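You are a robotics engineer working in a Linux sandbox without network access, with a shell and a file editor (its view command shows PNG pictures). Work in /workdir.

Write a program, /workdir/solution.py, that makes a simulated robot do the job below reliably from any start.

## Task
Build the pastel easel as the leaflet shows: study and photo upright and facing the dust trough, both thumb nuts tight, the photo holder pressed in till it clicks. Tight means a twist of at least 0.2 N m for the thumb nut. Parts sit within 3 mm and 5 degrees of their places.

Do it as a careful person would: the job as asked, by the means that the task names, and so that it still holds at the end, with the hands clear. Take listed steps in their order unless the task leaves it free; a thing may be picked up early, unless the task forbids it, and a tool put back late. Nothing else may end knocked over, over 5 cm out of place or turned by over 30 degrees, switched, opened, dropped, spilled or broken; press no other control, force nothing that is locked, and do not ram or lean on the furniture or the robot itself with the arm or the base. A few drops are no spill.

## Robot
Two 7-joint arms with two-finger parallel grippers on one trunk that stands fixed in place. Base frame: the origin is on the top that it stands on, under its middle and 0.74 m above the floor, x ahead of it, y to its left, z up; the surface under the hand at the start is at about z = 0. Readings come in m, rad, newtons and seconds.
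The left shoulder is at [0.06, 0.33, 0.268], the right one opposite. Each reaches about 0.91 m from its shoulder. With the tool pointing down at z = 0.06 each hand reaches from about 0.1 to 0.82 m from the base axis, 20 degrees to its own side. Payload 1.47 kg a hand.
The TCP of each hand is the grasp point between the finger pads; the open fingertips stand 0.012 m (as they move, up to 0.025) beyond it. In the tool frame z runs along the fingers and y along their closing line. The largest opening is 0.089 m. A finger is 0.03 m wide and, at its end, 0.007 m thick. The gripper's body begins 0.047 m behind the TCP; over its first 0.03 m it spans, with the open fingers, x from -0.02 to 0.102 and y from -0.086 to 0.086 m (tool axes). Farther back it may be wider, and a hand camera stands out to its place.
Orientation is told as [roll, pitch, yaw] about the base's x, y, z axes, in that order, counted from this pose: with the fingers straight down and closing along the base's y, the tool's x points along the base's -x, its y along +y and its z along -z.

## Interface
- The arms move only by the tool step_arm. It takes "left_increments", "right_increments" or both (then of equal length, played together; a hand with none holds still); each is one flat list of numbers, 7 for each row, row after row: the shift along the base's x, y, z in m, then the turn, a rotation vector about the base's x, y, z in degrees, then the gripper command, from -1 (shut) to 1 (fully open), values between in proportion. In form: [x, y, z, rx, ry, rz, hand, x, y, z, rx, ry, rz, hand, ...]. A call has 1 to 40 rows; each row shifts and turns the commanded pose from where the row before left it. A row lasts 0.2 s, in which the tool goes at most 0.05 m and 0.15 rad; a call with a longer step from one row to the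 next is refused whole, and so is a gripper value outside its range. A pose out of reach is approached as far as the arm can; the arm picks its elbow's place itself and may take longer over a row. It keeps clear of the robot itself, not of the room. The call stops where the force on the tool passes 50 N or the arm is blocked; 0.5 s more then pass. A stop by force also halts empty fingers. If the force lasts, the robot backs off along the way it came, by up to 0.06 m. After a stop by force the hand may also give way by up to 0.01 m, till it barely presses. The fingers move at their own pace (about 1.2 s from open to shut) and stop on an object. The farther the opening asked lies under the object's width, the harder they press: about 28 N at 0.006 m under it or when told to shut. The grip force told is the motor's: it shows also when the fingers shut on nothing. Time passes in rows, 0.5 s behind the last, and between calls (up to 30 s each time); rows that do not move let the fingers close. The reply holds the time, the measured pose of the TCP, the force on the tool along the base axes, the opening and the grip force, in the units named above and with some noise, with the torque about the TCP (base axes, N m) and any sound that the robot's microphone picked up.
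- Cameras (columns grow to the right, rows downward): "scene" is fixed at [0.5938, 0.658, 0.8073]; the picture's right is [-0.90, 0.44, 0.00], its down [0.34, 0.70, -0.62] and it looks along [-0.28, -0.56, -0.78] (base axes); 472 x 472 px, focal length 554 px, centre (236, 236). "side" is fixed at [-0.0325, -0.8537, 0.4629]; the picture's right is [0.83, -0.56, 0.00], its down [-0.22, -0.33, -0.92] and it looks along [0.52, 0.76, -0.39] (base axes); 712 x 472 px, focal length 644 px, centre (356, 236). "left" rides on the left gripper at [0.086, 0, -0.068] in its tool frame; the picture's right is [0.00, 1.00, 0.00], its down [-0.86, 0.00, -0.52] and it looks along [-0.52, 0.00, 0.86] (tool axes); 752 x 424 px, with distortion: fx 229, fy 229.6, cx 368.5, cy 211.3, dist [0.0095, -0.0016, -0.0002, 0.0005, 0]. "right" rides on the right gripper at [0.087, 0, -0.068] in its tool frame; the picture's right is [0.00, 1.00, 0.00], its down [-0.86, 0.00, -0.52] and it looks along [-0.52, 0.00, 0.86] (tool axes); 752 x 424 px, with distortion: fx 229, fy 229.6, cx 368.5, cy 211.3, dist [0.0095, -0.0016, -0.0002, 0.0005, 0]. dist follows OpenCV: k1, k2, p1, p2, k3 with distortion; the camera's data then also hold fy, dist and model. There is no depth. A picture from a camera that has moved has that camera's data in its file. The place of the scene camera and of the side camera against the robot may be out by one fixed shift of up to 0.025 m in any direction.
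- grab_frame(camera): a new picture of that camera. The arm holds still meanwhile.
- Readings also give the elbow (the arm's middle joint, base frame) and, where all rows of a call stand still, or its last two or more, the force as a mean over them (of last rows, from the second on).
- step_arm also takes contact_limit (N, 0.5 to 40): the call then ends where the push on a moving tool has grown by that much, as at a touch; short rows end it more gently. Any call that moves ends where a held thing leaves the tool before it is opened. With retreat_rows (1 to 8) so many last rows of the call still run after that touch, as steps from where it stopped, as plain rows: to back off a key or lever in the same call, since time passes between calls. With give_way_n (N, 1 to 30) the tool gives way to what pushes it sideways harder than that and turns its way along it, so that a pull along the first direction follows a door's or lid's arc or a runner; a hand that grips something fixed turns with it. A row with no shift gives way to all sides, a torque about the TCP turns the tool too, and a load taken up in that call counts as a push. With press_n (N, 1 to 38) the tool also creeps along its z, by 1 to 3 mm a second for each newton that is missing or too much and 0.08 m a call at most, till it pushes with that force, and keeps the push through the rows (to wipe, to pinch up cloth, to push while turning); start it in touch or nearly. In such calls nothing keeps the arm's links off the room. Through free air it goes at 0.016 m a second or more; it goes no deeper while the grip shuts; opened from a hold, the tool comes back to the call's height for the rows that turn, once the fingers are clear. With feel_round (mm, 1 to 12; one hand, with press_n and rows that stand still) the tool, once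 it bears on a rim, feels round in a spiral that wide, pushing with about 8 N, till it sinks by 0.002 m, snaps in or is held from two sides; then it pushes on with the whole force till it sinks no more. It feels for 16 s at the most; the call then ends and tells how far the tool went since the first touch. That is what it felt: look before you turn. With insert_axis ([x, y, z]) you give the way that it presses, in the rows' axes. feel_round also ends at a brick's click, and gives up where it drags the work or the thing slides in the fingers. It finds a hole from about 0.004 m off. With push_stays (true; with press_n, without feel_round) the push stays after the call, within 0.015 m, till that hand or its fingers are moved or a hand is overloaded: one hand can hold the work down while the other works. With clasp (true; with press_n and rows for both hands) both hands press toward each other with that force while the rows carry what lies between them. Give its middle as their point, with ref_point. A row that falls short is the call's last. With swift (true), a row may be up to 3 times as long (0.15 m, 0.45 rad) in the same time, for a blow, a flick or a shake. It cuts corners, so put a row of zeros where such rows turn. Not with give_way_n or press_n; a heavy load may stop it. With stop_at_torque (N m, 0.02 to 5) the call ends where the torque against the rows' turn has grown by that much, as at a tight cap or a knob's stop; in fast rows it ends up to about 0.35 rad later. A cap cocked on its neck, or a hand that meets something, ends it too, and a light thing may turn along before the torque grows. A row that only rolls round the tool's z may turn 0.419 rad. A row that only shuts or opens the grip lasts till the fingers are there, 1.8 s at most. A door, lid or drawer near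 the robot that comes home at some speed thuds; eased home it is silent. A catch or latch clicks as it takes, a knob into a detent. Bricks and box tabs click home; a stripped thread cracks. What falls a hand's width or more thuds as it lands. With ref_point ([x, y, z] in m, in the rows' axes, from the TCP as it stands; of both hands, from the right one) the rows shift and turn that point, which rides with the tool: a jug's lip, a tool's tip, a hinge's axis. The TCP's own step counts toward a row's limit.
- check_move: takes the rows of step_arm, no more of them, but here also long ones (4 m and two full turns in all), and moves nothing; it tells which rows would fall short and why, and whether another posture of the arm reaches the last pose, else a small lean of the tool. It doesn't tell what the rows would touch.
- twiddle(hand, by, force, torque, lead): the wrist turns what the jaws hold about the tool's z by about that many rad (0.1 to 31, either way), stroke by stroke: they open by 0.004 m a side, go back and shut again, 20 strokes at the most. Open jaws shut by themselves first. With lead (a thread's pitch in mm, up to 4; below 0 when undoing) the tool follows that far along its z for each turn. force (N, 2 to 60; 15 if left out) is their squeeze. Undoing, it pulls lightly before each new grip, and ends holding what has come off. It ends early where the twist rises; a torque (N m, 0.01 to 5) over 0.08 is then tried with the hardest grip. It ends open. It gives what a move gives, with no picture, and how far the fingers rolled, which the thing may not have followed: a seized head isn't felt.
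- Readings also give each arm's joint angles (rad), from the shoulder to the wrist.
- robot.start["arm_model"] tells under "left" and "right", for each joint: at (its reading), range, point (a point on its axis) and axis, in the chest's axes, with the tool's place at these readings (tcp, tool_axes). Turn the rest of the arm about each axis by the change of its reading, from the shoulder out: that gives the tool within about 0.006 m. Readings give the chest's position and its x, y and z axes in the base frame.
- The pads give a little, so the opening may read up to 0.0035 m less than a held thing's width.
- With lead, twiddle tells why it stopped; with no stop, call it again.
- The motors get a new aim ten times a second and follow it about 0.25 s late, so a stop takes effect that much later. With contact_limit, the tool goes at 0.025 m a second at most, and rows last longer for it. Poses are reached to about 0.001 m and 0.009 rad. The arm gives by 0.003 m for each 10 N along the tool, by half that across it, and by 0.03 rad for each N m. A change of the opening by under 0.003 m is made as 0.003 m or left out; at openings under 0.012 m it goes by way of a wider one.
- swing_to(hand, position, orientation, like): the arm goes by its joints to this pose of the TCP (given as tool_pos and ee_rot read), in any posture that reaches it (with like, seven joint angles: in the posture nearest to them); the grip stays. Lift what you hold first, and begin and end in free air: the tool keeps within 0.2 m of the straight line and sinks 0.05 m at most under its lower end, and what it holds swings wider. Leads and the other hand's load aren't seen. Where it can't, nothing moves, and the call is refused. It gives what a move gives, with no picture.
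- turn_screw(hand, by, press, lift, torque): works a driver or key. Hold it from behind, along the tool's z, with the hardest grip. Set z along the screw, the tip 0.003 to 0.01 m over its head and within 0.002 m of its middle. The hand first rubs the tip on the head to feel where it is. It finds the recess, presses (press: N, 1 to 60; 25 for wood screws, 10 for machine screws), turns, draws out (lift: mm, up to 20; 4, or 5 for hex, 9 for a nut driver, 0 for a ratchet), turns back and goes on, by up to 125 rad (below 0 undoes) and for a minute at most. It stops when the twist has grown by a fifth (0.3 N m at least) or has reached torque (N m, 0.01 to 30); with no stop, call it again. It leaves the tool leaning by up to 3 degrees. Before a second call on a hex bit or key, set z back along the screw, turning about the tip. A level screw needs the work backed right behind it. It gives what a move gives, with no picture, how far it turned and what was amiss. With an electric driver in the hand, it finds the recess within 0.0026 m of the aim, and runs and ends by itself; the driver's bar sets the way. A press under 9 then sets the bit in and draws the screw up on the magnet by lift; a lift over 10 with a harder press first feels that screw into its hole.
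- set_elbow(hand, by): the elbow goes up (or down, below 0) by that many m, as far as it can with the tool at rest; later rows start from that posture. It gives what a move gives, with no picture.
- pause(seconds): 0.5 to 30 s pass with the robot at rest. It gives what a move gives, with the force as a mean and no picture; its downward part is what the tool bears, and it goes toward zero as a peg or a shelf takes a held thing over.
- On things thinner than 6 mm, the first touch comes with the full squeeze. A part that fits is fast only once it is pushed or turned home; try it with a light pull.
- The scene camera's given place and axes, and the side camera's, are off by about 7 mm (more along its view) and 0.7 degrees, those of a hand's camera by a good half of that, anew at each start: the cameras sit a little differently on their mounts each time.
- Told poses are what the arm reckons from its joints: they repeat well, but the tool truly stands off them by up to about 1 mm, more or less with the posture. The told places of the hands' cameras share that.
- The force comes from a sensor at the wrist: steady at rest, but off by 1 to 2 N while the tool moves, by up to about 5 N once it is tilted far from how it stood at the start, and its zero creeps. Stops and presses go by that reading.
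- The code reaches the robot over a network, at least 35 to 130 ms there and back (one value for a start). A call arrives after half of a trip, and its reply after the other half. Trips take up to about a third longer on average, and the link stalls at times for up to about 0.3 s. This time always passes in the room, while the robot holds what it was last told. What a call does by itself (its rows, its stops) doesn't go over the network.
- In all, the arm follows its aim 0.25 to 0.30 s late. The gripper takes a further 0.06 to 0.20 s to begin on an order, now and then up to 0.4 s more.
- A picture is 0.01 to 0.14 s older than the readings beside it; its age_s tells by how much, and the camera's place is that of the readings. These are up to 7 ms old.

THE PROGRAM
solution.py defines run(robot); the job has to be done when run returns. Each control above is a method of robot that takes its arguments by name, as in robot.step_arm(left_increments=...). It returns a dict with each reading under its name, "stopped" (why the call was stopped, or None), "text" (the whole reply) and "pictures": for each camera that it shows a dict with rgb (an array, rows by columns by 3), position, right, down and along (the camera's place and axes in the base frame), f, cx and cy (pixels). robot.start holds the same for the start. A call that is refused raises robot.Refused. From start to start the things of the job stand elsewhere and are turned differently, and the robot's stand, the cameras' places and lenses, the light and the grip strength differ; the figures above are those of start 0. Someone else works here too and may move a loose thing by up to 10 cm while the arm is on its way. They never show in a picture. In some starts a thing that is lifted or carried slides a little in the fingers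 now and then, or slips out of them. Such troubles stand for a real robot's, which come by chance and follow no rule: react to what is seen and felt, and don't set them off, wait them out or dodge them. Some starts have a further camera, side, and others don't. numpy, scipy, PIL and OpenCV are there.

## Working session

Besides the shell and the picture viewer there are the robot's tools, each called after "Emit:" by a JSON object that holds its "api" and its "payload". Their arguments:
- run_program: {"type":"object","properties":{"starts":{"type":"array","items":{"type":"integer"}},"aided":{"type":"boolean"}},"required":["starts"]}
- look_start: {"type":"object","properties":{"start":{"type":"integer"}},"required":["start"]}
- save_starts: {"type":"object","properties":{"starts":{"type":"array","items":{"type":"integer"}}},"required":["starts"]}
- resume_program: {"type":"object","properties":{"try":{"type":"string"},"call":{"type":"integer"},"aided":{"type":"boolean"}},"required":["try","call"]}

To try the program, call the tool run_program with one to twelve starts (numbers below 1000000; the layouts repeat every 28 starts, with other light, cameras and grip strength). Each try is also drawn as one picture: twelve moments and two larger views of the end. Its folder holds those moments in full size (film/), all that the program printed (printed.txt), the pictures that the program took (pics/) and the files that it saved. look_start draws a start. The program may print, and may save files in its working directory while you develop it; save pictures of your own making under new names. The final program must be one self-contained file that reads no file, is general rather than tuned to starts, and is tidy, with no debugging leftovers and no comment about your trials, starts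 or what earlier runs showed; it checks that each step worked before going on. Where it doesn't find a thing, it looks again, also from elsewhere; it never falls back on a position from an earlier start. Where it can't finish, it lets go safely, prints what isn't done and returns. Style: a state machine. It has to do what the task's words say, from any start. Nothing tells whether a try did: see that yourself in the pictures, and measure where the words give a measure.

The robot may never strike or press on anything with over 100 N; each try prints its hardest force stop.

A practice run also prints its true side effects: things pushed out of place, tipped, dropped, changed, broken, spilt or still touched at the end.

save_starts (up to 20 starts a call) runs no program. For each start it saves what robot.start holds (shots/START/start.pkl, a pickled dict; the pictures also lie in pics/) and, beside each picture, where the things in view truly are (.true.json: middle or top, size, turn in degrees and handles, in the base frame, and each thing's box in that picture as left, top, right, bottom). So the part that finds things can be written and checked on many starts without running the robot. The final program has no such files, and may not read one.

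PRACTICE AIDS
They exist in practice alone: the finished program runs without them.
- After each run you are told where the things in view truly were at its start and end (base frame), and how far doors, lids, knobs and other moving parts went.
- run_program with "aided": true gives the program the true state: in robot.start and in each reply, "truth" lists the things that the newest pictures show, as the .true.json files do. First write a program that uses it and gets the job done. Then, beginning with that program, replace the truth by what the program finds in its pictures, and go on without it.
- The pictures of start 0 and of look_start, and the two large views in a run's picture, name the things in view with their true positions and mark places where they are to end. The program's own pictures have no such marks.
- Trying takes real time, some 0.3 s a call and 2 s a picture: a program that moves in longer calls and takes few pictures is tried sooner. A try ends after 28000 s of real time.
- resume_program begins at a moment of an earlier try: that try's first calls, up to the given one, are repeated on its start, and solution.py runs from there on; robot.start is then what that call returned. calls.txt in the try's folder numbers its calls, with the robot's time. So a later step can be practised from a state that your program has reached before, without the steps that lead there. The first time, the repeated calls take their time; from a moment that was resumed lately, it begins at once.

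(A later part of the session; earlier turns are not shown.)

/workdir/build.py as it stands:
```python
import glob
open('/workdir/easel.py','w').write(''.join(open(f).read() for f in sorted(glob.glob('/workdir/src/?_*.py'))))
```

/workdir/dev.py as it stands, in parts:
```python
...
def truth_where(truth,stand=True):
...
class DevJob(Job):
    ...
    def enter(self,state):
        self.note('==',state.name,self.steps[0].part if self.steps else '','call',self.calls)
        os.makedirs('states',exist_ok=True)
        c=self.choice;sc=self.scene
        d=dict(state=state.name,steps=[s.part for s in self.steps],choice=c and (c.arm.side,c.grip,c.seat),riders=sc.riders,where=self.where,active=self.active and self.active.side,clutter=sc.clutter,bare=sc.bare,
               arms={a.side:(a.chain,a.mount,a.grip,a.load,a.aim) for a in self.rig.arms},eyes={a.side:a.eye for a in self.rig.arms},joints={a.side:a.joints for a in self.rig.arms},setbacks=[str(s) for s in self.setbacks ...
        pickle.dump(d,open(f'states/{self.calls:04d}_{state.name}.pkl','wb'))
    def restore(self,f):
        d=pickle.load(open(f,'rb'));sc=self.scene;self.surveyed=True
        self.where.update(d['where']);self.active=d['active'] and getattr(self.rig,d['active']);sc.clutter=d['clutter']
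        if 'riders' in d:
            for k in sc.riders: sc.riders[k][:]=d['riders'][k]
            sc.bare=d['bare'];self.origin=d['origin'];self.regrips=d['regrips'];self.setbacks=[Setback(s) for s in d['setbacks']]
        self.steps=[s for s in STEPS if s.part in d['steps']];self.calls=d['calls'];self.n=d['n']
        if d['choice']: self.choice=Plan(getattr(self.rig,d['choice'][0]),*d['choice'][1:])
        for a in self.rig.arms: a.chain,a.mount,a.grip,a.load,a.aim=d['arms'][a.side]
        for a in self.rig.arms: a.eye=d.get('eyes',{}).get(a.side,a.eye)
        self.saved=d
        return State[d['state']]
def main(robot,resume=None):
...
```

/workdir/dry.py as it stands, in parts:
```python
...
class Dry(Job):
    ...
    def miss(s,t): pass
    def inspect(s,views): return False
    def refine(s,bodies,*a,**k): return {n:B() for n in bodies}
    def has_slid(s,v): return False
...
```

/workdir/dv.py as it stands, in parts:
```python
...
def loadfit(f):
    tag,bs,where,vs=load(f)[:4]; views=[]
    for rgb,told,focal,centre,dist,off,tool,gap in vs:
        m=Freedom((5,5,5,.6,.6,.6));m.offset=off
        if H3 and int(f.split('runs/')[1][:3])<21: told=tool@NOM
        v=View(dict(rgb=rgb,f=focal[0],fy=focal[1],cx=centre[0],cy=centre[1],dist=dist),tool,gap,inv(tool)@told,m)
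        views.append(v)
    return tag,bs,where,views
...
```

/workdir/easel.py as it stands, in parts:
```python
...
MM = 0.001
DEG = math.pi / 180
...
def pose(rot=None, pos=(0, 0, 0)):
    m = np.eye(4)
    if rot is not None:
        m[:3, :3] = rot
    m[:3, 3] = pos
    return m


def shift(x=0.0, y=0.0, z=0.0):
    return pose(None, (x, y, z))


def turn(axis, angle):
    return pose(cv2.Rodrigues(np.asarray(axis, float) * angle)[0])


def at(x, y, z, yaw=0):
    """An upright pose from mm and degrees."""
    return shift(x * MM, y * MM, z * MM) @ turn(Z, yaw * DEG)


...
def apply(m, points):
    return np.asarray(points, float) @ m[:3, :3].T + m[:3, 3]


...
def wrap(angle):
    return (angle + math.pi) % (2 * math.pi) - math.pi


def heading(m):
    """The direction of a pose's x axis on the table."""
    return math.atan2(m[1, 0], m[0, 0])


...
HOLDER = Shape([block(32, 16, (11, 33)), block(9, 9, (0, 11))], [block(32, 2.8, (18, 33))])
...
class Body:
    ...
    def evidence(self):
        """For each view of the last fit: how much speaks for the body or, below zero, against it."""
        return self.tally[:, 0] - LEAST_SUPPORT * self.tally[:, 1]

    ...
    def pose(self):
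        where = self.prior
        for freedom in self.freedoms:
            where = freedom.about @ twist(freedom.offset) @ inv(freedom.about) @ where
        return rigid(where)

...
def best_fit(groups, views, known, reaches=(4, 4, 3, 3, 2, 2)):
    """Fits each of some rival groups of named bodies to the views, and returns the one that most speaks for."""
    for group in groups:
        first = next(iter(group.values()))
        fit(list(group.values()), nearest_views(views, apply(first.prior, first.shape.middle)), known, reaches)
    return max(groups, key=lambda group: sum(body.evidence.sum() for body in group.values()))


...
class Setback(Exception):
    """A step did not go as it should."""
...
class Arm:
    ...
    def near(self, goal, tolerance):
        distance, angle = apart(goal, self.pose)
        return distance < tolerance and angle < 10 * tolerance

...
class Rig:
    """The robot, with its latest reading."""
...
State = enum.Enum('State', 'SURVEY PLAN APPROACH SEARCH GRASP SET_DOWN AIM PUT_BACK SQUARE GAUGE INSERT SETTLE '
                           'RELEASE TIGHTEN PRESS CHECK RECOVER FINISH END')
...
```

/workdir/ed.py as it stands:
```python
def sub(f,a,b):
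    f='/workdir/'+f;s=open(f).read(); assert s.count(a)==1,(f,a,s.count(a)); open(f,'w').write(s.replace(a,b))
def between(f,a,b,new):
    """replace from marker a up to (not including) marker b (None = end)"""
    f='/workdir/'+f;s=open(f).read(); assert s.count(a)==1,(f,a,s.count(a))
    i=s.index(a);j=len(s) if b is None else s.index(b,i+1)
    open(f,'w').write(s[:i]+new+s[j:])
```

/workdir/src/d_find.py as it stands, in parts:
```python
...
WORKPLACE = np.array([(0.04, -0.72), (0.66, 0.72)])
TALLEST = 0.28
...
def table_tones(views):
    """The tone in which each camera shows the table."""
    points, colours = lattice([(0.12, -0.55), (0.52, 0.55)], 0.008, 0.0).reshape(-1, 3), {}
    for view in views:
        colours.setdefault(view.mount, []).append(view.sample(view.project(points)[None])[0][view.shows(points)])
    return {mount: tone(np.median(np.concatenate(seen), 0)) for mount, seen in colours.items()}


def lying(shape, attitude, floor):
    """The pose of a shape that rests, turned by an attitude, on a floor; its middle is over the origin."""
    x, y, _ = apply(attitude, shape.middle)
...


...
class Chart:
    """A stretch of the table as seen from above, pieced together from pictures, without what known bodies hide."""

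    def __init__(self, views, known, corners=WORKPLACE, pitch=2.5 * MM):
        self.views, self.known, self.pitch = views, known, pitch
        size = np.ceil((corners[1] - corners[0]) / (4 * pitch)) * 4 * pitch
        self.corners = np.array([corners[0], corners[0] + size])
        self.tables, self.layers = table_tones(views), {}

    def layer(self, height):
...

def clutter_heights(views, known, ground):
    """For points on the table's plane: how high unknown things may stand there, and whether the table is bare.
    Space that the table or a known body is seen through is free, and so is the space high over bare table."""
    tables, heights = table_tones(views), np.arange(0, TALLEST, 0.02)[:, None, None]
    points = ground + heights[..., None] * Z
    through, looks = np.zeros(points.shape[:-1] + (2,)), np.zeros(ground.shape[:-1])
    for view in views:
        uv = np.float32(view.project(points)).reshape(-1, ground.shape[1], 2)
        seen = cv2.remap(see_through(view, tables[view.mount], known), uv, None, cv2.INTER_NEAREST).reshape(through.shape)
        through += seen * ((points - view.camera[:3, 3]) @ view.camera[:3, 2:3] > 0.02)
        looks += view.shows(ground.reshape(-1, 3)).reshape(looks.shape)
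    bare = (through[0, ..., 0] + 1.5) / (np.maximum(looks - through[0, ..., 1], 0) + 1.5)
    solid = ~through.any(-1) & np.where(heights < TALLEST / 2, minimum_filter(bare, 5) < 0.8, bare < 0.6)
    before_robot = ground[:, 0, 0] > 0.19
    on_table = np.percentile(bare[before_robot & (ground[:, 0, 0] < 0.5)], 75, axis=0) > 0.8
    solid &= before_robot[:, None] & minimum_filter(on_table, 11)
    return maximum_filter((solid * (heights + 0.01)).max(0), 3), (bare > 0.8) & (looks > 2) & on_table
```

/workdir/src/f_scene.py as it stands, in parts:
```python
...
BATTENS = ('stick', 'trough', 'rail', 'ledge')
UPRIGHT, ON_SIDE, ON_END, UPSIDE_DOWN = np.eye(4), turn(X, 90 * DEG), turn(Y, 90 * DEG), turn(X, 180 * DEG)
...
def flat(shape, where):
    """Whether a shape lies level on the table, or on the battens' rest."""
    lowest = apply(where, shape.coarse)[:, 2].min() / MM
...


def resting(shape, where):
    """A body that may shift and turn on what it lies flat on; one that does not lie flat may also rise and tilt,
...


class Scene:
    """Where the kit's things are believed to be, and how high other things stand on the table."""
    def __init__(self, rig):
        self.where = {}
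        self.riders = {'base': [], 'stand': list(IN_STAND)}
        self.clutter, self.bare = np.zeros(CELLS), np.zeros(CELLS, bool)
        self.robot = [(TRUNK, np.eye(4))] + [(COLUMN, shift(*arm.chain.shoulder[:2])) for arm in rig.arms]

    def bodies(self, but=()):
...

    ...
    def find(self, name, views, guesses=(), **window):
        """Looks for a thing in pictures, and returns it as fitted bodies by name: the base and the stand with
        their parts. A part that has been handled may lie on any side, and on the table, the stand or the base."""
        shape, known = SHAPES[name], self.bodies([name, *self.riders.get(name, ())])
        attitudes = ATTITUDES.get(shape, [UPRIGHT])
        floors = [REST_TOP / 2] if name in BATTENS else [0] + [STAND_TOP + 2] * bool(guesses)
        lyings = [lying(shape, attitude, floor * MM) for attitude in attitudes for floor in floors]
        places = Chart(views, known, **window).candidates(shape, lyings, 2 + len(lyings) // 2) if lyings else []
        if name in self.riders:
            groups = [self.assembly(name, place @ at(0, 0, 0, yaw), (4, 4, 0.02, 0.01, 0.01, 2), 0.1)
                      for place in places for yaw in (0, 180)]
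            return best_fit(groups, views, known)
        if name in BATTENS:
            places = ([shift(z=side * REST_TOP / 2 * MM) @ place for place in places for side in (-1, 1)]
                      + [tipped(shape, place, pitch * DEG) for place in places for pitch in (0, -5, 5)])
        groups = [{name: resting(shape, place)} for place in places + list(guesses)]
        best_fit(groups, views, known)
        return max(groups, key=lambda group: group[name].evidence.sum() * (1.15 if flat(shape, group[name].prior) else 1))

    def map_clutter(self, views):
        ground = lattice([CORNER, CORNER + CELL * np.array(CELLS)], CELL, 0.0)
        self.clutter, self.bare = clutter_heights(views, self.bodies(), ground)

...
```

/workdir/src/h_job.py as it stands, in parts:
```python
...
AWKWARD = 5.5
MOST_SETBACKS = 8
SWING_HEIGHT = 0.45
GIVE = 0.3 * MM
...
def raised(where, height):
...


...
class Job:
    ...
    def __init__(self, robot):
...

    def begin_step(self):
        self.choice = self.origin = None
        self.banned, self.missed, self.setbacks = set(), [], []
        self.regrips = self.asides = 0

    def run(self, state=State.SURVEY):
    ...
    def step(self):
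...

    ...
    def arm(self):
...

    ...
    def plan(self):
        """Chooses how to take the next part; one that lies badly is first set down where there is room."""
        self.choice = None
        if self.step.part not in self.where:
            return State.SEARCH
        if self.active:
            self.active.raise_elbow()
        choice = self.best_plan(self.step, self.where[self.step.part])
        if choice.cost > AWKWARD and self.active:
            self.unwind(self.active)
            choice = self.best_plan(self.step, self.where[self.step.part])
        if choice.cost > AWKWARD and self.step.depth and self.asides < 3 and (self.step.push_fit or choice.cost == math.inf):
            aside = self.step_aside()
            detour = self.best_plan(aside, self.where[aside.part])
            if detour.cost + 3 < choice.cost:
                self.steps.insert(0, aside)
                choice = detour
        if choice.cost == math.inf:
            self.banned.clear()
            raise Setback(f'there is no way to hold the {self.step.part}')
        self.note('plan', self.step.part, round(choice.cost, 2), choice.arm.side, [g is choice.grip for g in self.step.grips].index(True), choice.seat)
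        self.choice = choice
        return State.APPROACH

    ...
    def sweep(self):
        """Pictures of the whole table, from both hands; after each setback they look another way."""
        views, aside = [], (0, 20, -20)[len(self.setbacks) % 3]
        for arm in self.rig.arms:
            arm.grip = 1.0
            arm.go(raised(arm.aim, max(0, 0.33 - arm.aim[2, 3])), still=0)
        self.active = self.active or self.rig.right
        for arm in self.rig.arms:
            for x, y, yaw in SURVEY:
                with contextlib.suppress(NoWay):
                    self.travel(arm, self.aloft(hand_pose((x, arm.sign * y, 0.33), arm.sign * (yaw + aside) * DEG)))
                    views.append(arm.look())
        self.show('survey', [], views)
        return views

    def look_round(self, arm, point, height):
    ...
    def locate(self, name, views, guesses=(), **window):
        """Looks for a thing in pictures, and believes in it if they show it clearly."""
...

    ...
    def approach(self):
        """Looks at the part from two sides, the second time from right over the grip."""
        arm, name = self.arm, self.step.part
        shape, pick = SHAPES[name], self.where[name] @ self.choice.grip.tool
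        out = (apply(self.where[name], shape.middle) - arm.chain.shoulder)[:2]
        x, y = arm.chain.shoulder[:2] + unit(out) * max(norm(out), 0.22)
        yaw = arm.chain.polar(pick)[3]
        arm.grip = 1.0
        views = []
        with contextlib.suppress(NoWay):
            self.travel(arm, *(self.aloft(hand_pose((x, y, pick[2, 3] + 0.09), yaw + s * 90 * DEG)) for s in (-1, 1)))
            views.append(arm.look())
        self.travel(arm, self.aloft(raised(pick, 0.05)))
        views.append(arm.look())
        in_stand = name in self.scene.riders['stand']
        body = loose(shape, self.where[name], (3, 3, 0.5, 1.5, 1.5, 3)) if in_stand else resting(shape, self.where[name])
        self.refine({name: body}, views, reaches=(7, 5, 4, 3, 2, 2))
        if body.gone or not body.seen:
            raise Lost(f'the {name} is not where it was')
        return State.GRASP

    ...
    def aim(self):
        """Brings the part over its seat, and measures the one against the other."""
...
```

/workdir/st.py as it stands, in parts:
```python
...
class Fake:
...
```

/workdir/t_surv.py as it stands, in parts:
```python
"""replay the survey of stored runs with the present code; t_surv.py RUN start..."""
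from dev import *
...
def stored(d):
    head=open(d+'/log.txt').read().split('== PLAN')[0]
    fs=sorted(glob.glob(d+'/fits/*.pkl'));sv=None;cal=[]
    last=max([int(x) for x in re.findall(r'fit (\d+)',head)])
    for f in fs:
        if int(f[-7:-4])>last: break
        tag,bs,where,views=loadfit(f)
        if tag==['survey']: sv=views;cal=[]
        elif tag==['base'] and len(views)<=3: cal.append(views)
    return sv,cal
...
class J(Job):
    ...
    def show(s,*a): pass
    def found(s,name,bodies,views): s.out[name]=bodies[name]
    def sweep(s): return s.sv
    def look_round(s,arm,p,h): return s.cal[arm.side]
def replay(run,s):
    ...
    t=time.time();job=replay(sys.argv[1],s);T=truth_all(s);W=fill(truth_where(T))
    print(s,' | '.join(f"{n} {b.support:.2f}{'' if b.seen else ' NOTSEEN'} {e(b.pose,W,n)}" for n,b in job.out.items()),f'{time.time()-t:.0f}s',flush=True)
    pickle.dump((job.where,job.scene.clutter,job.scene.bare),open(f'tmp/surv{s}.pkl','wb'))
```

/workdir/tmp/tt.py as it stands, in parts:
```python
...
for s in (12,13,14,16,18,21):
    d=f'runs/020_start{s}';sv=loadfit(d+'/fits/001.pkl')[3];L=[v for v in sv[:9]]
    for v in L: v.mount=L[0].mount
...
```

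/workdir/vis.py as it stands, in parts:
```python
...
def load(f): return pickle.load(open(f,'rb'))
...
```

```bash
cd /workdir && cat > /tmp/p6.py <<'E'
from ed import *
sub('src/d_find.py',"    def __init__(self, views, known, corners=WORKPLACE, pitch=2.5 * MM):\n        self.views, self.known, self.pitch = views, known, pitch\n",
"    def __init__(self, views, known, tables, corners=WORKPLACE, pitch=2.5 * MM):\n        self.views, self.known, self.tables, self.pitch = views, known, tables, pitch\n")
sub('src/d_find.py',"        self.tables, self.layers = table_tones(views), {}\n","        self.layers = {}\n")
sub('src/d_find.py',"def clutter_heights(views, known, ground):","def clutter_heights(views, known, tables, ground):")
sub('src/d_find.py',"    tables, heights = table_tones(views), np.arange(0, TALLEST, 0.02)[:, None, None]\n","    heights = np.arange(0, TALLEST, 0.02)[:, None, None]\n")
sub('src/f_scene.py',"        self.where = {}\n","        self.where, self.tables = {}, {}\n")
sub('src/f_scene.py',"Chart(views, known, **window)","Chart(views, known, self.tables, **window)")
sub('src/f_scene.py',"clutter_heights(views, self.bodies(), ground)","clutter_heights(views, self.bodies(), self.tables, ground)")
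sub('src/h_job.py',"        self.show('survey', [], views)\n","        self.show('survey', [], views)\n        self.scene.tables.update(table_tones(views))\n")
sub('t_surv.py',"    def sweep(s): return s.sv","    def sweep(s):\n        s.scene.tables.update(table_tones(s.sv));return s.sv")
sub('dev.py',"eyes={a.side:a.eye for a in self.rig.arms},","eyes={a.side:a.eye for a in self.rig.arms},tables={a.side:sc.tables.get(a.mount) for a in self.rig.arms},")
sub('dev.py',"        self.saved=d\n","        for a in self.rig.arms: sc.tables[a.mount]=d.get('tables',{}).get(a.side)\n        self.saved=d\n")
E
python /tmp/p6.py; python build.py; cat > t_close.py <<'E'
"""find the holder in the stored approach views, from a flipped guess"""
from dev import *
from dv import loadfit,load
from st import Fake
import glob
for d in sys.argv[1:]:
    s=int(d.split('start')[1]);sv=loadfit(d+'/fits/001.pkl')[3];cut=next(k for k in range(1,len(sv)) if sv[k].tool[1,3]<0.01)
    for k,v in enumerate(sv): v.mount=sv[cut*(k>=cut)].mount
    T=table_tones(sv);T=[T[sv[0].mount],T[sv[cut].mount]];c=0
    for f in sorted(glob.glob(d+'/fits/*.pkl')):
        raw=load(f)
        if raw[0]!=['holder'] or len(raw[3])!=2 or c>1: continue
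        c+=1;tag,bs,where,views=loadfit(f);views[1].mount=views[0].mount
        sc=Scene(Rig(Fake(s)));sc.where.update(where);sc.tables[views[0].mount]=T[0];W=truth_where(raw[4] or [],False)
        g=lying(HOLDER,ON_SIDE,0);g=shift(*apply(bs[0][0],HOLDER.middle)[:2])@turn(Z,heading(bs[0][0]))@g
        for guess in (g,g@at(0,0,22)@turn(Y,math.pi)@at(0,0,-22)):
            t=time.time();m=apply(guess,HOLDER.middle)
            b=sc.find('holder',views,[guess],corners=m[:2]+[[-0.08],[0.08]],pitch=2*MM)['holder']
            e=(np.round((apply(b.pose,HOLDER.middle)-apply(W['holder'],HOLDER.middle))/MM,1),round(wrap(heading(b.pose)-heading(W['holder']))/DEG)) if 'holder' in W else None
            print(f[5:-4],f'{b.support:.2f}',b.tally[:,1],e,np.round(b.pose[2,:3],2),f'{time.time()-t:.1f}s')
E
python t_close.py runs/020_start{12,13,14,15,17,18,19,20,21,22,24}
```

```text
020_start12/fits/070 0.80 [85. 80.] (array([-0.3, -0.7, -0. ]), 1) [-0.  1. -0.] 0.5s
020_start12/fits/070 0.81 [82. 80.] (array([-0.4, -0.7, -0. ]), 1) [-0.  1. -0.] 0.5s
020_start12/fits/071 0.84 [51. 79.] (array([-0.5, -0. , -0. ]), 0) [-0.  1.  0.] 0.5s
020_start12/fits/071 0.84 [51. 79.] (array([-0.5, -0. , -0. ]), 1) [-0.  1.  0.] 0.5s
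020_start13/fits/060 0.78 [80. 48.] (array([-0.6,  0.2,  0. ]), 0) [-0.  1.  0.] 0.5s
020_start13/fits/060 0.78 [79. 48.] (array([-0.6,  0.2,  0. ]), 0) [-0.  1.  0.] 0.5s
020_start14/fits/055 0.90 [48. 75.] (array([-0.5, -0.1, -0. ]), 0) [-0.  1.  0.] 0.5s
020_start14/fits/055 0.89 [48. 75.] (array([-0.5, -0.1, -0. ]), 0) [-0.  1.  0.] 0.5s
020_start15/fits/055 0.81 [83. 93.] (array([-0.2, -0.4, -0. ]), 1) [0. 1. 0.] 0.5s
020_start15/fits/055 0.81 [83. 93.] (array([-0.2, -0.4, -0. ]), 1) [0. 1. 0.] 0.5s
020_start17/fits/061 0.81 [80. 79.] (array([-0.4,  0.5, -0. ]), 0) [ 0.  1. -0.] 0.5s
020_start17/fits/061 0.81 [80. 79.] (array([-0.3,  0.5, -0. ]), 0) [0. 1. 0.] 0.5s
020_start17/fits/062 0.78 [72. 84.] (array([-0.1,  0.2, -0. ]), 1) [-0.  1. -0.] 0.5s
020_start17/fits/062 0.79 [72. 81.] (array([-0.3,  0.1, -0. ]), 0) [-0.  1. -0.] 0.5s
020_start19/fits/055 0.80 [53. 82.] (array([-0.1, -0.7, -0. ]), 1) [-0.  1.  0.] 0.5s
020_start19/fits/055 0.80 [53. 82.] (array([-0.1, -0.7, -0. ]), 1) [-0.  1.  0.] 0.5s
020_start19/fits/057 0.82 [78. 53.] (array([ 1.2,  0.1, -0. ]), 179) [0. 1. 0.] 0.5s
020_start19/fits/057 0.81 [77. 53.] (array([ 1.3,  0.1, -0. ]), 178) [0. 1. 0.] 0.5s
```

```bash
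cd /workdir && cat > /tmp/p7.py <<'E'
from ed import *
between('src/f_scene.py',"        groups = [{name: resting(shape, place)} for place in places + list(guesses)]","    def map_clutter",'''        odds = [1.15 if flat(shape, place) else 1 for place in places] + [1.35] * len(guesses)
        groups = [{name: resting(shape, place)} for place in places + list(guesses)]
        best_fit(groups, views, known)
        return groups[np.argmax([group[name].evidence.sum() * odd for group, odd in zip(groups, odds)])]

''')
between('src/h_job.py',"        out = (apply(self.where[name], shape.middle) - arm.chain.shoulder)[:2]\n","        x, y = arm.chain.shoulder",'''        middle = apply(self.where[name], shape.middle)
        out = (middle - arm.chain.shoulder)[:2]
''')
sub('src/h_job.py','''        in_stand = name in self.scene.riders['stand']
''','''        in_stand = name in self.scene.riders['stand']
        if not in_stand and name not in BATTENS:
            self.locate(name, views, [self.where[name]], corners=middle[:2] + [[-0.08], [0.08]], pitch=2 * MM)
            if not arm.near(raised(self.where[name] @ self.choice.grip.tool, arm.aim[2, 3] - pick[2, 3]), 0.02):
                return State.PLAN
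''')
sub('src/h_job.py',"        self.regrips = self.asides = 0\n","        self.plans = self.regrips = self.asides = 0\n")
sub('src/h_job.py','''        self.choice = None
        if self.step.part not in self.where:
''','''        self.choice = None
        self.plans += 1
        if self.plans > MOST_PLANS:
            raise Setback(f'the {self.step.part} cannot be taken')
        if self.step.part not in self.where:
''')
sub('src/h_job.py',"MOST_SETBACKS = 8\n","MOST_SETBACKS, MOST_PLANS = 8, 30\n")
sub('dry.py',"    def inspect(s,views): return False\n","    def locate(s,*a,**k): return True\n")
E
python /tmp/p7.py; python build.py; python dry.py 3 16 | cut -c1-200
```

```text
3 holder:2.5l2 trough:5.1r4 DONE DONE rows 2572 6s
16 nut1:2.7l14 [holder UNWIND] swing holder>:3.0l46 holder:1.3l1 trough:2.6r1 DONE DONE rows 2701 11s
```

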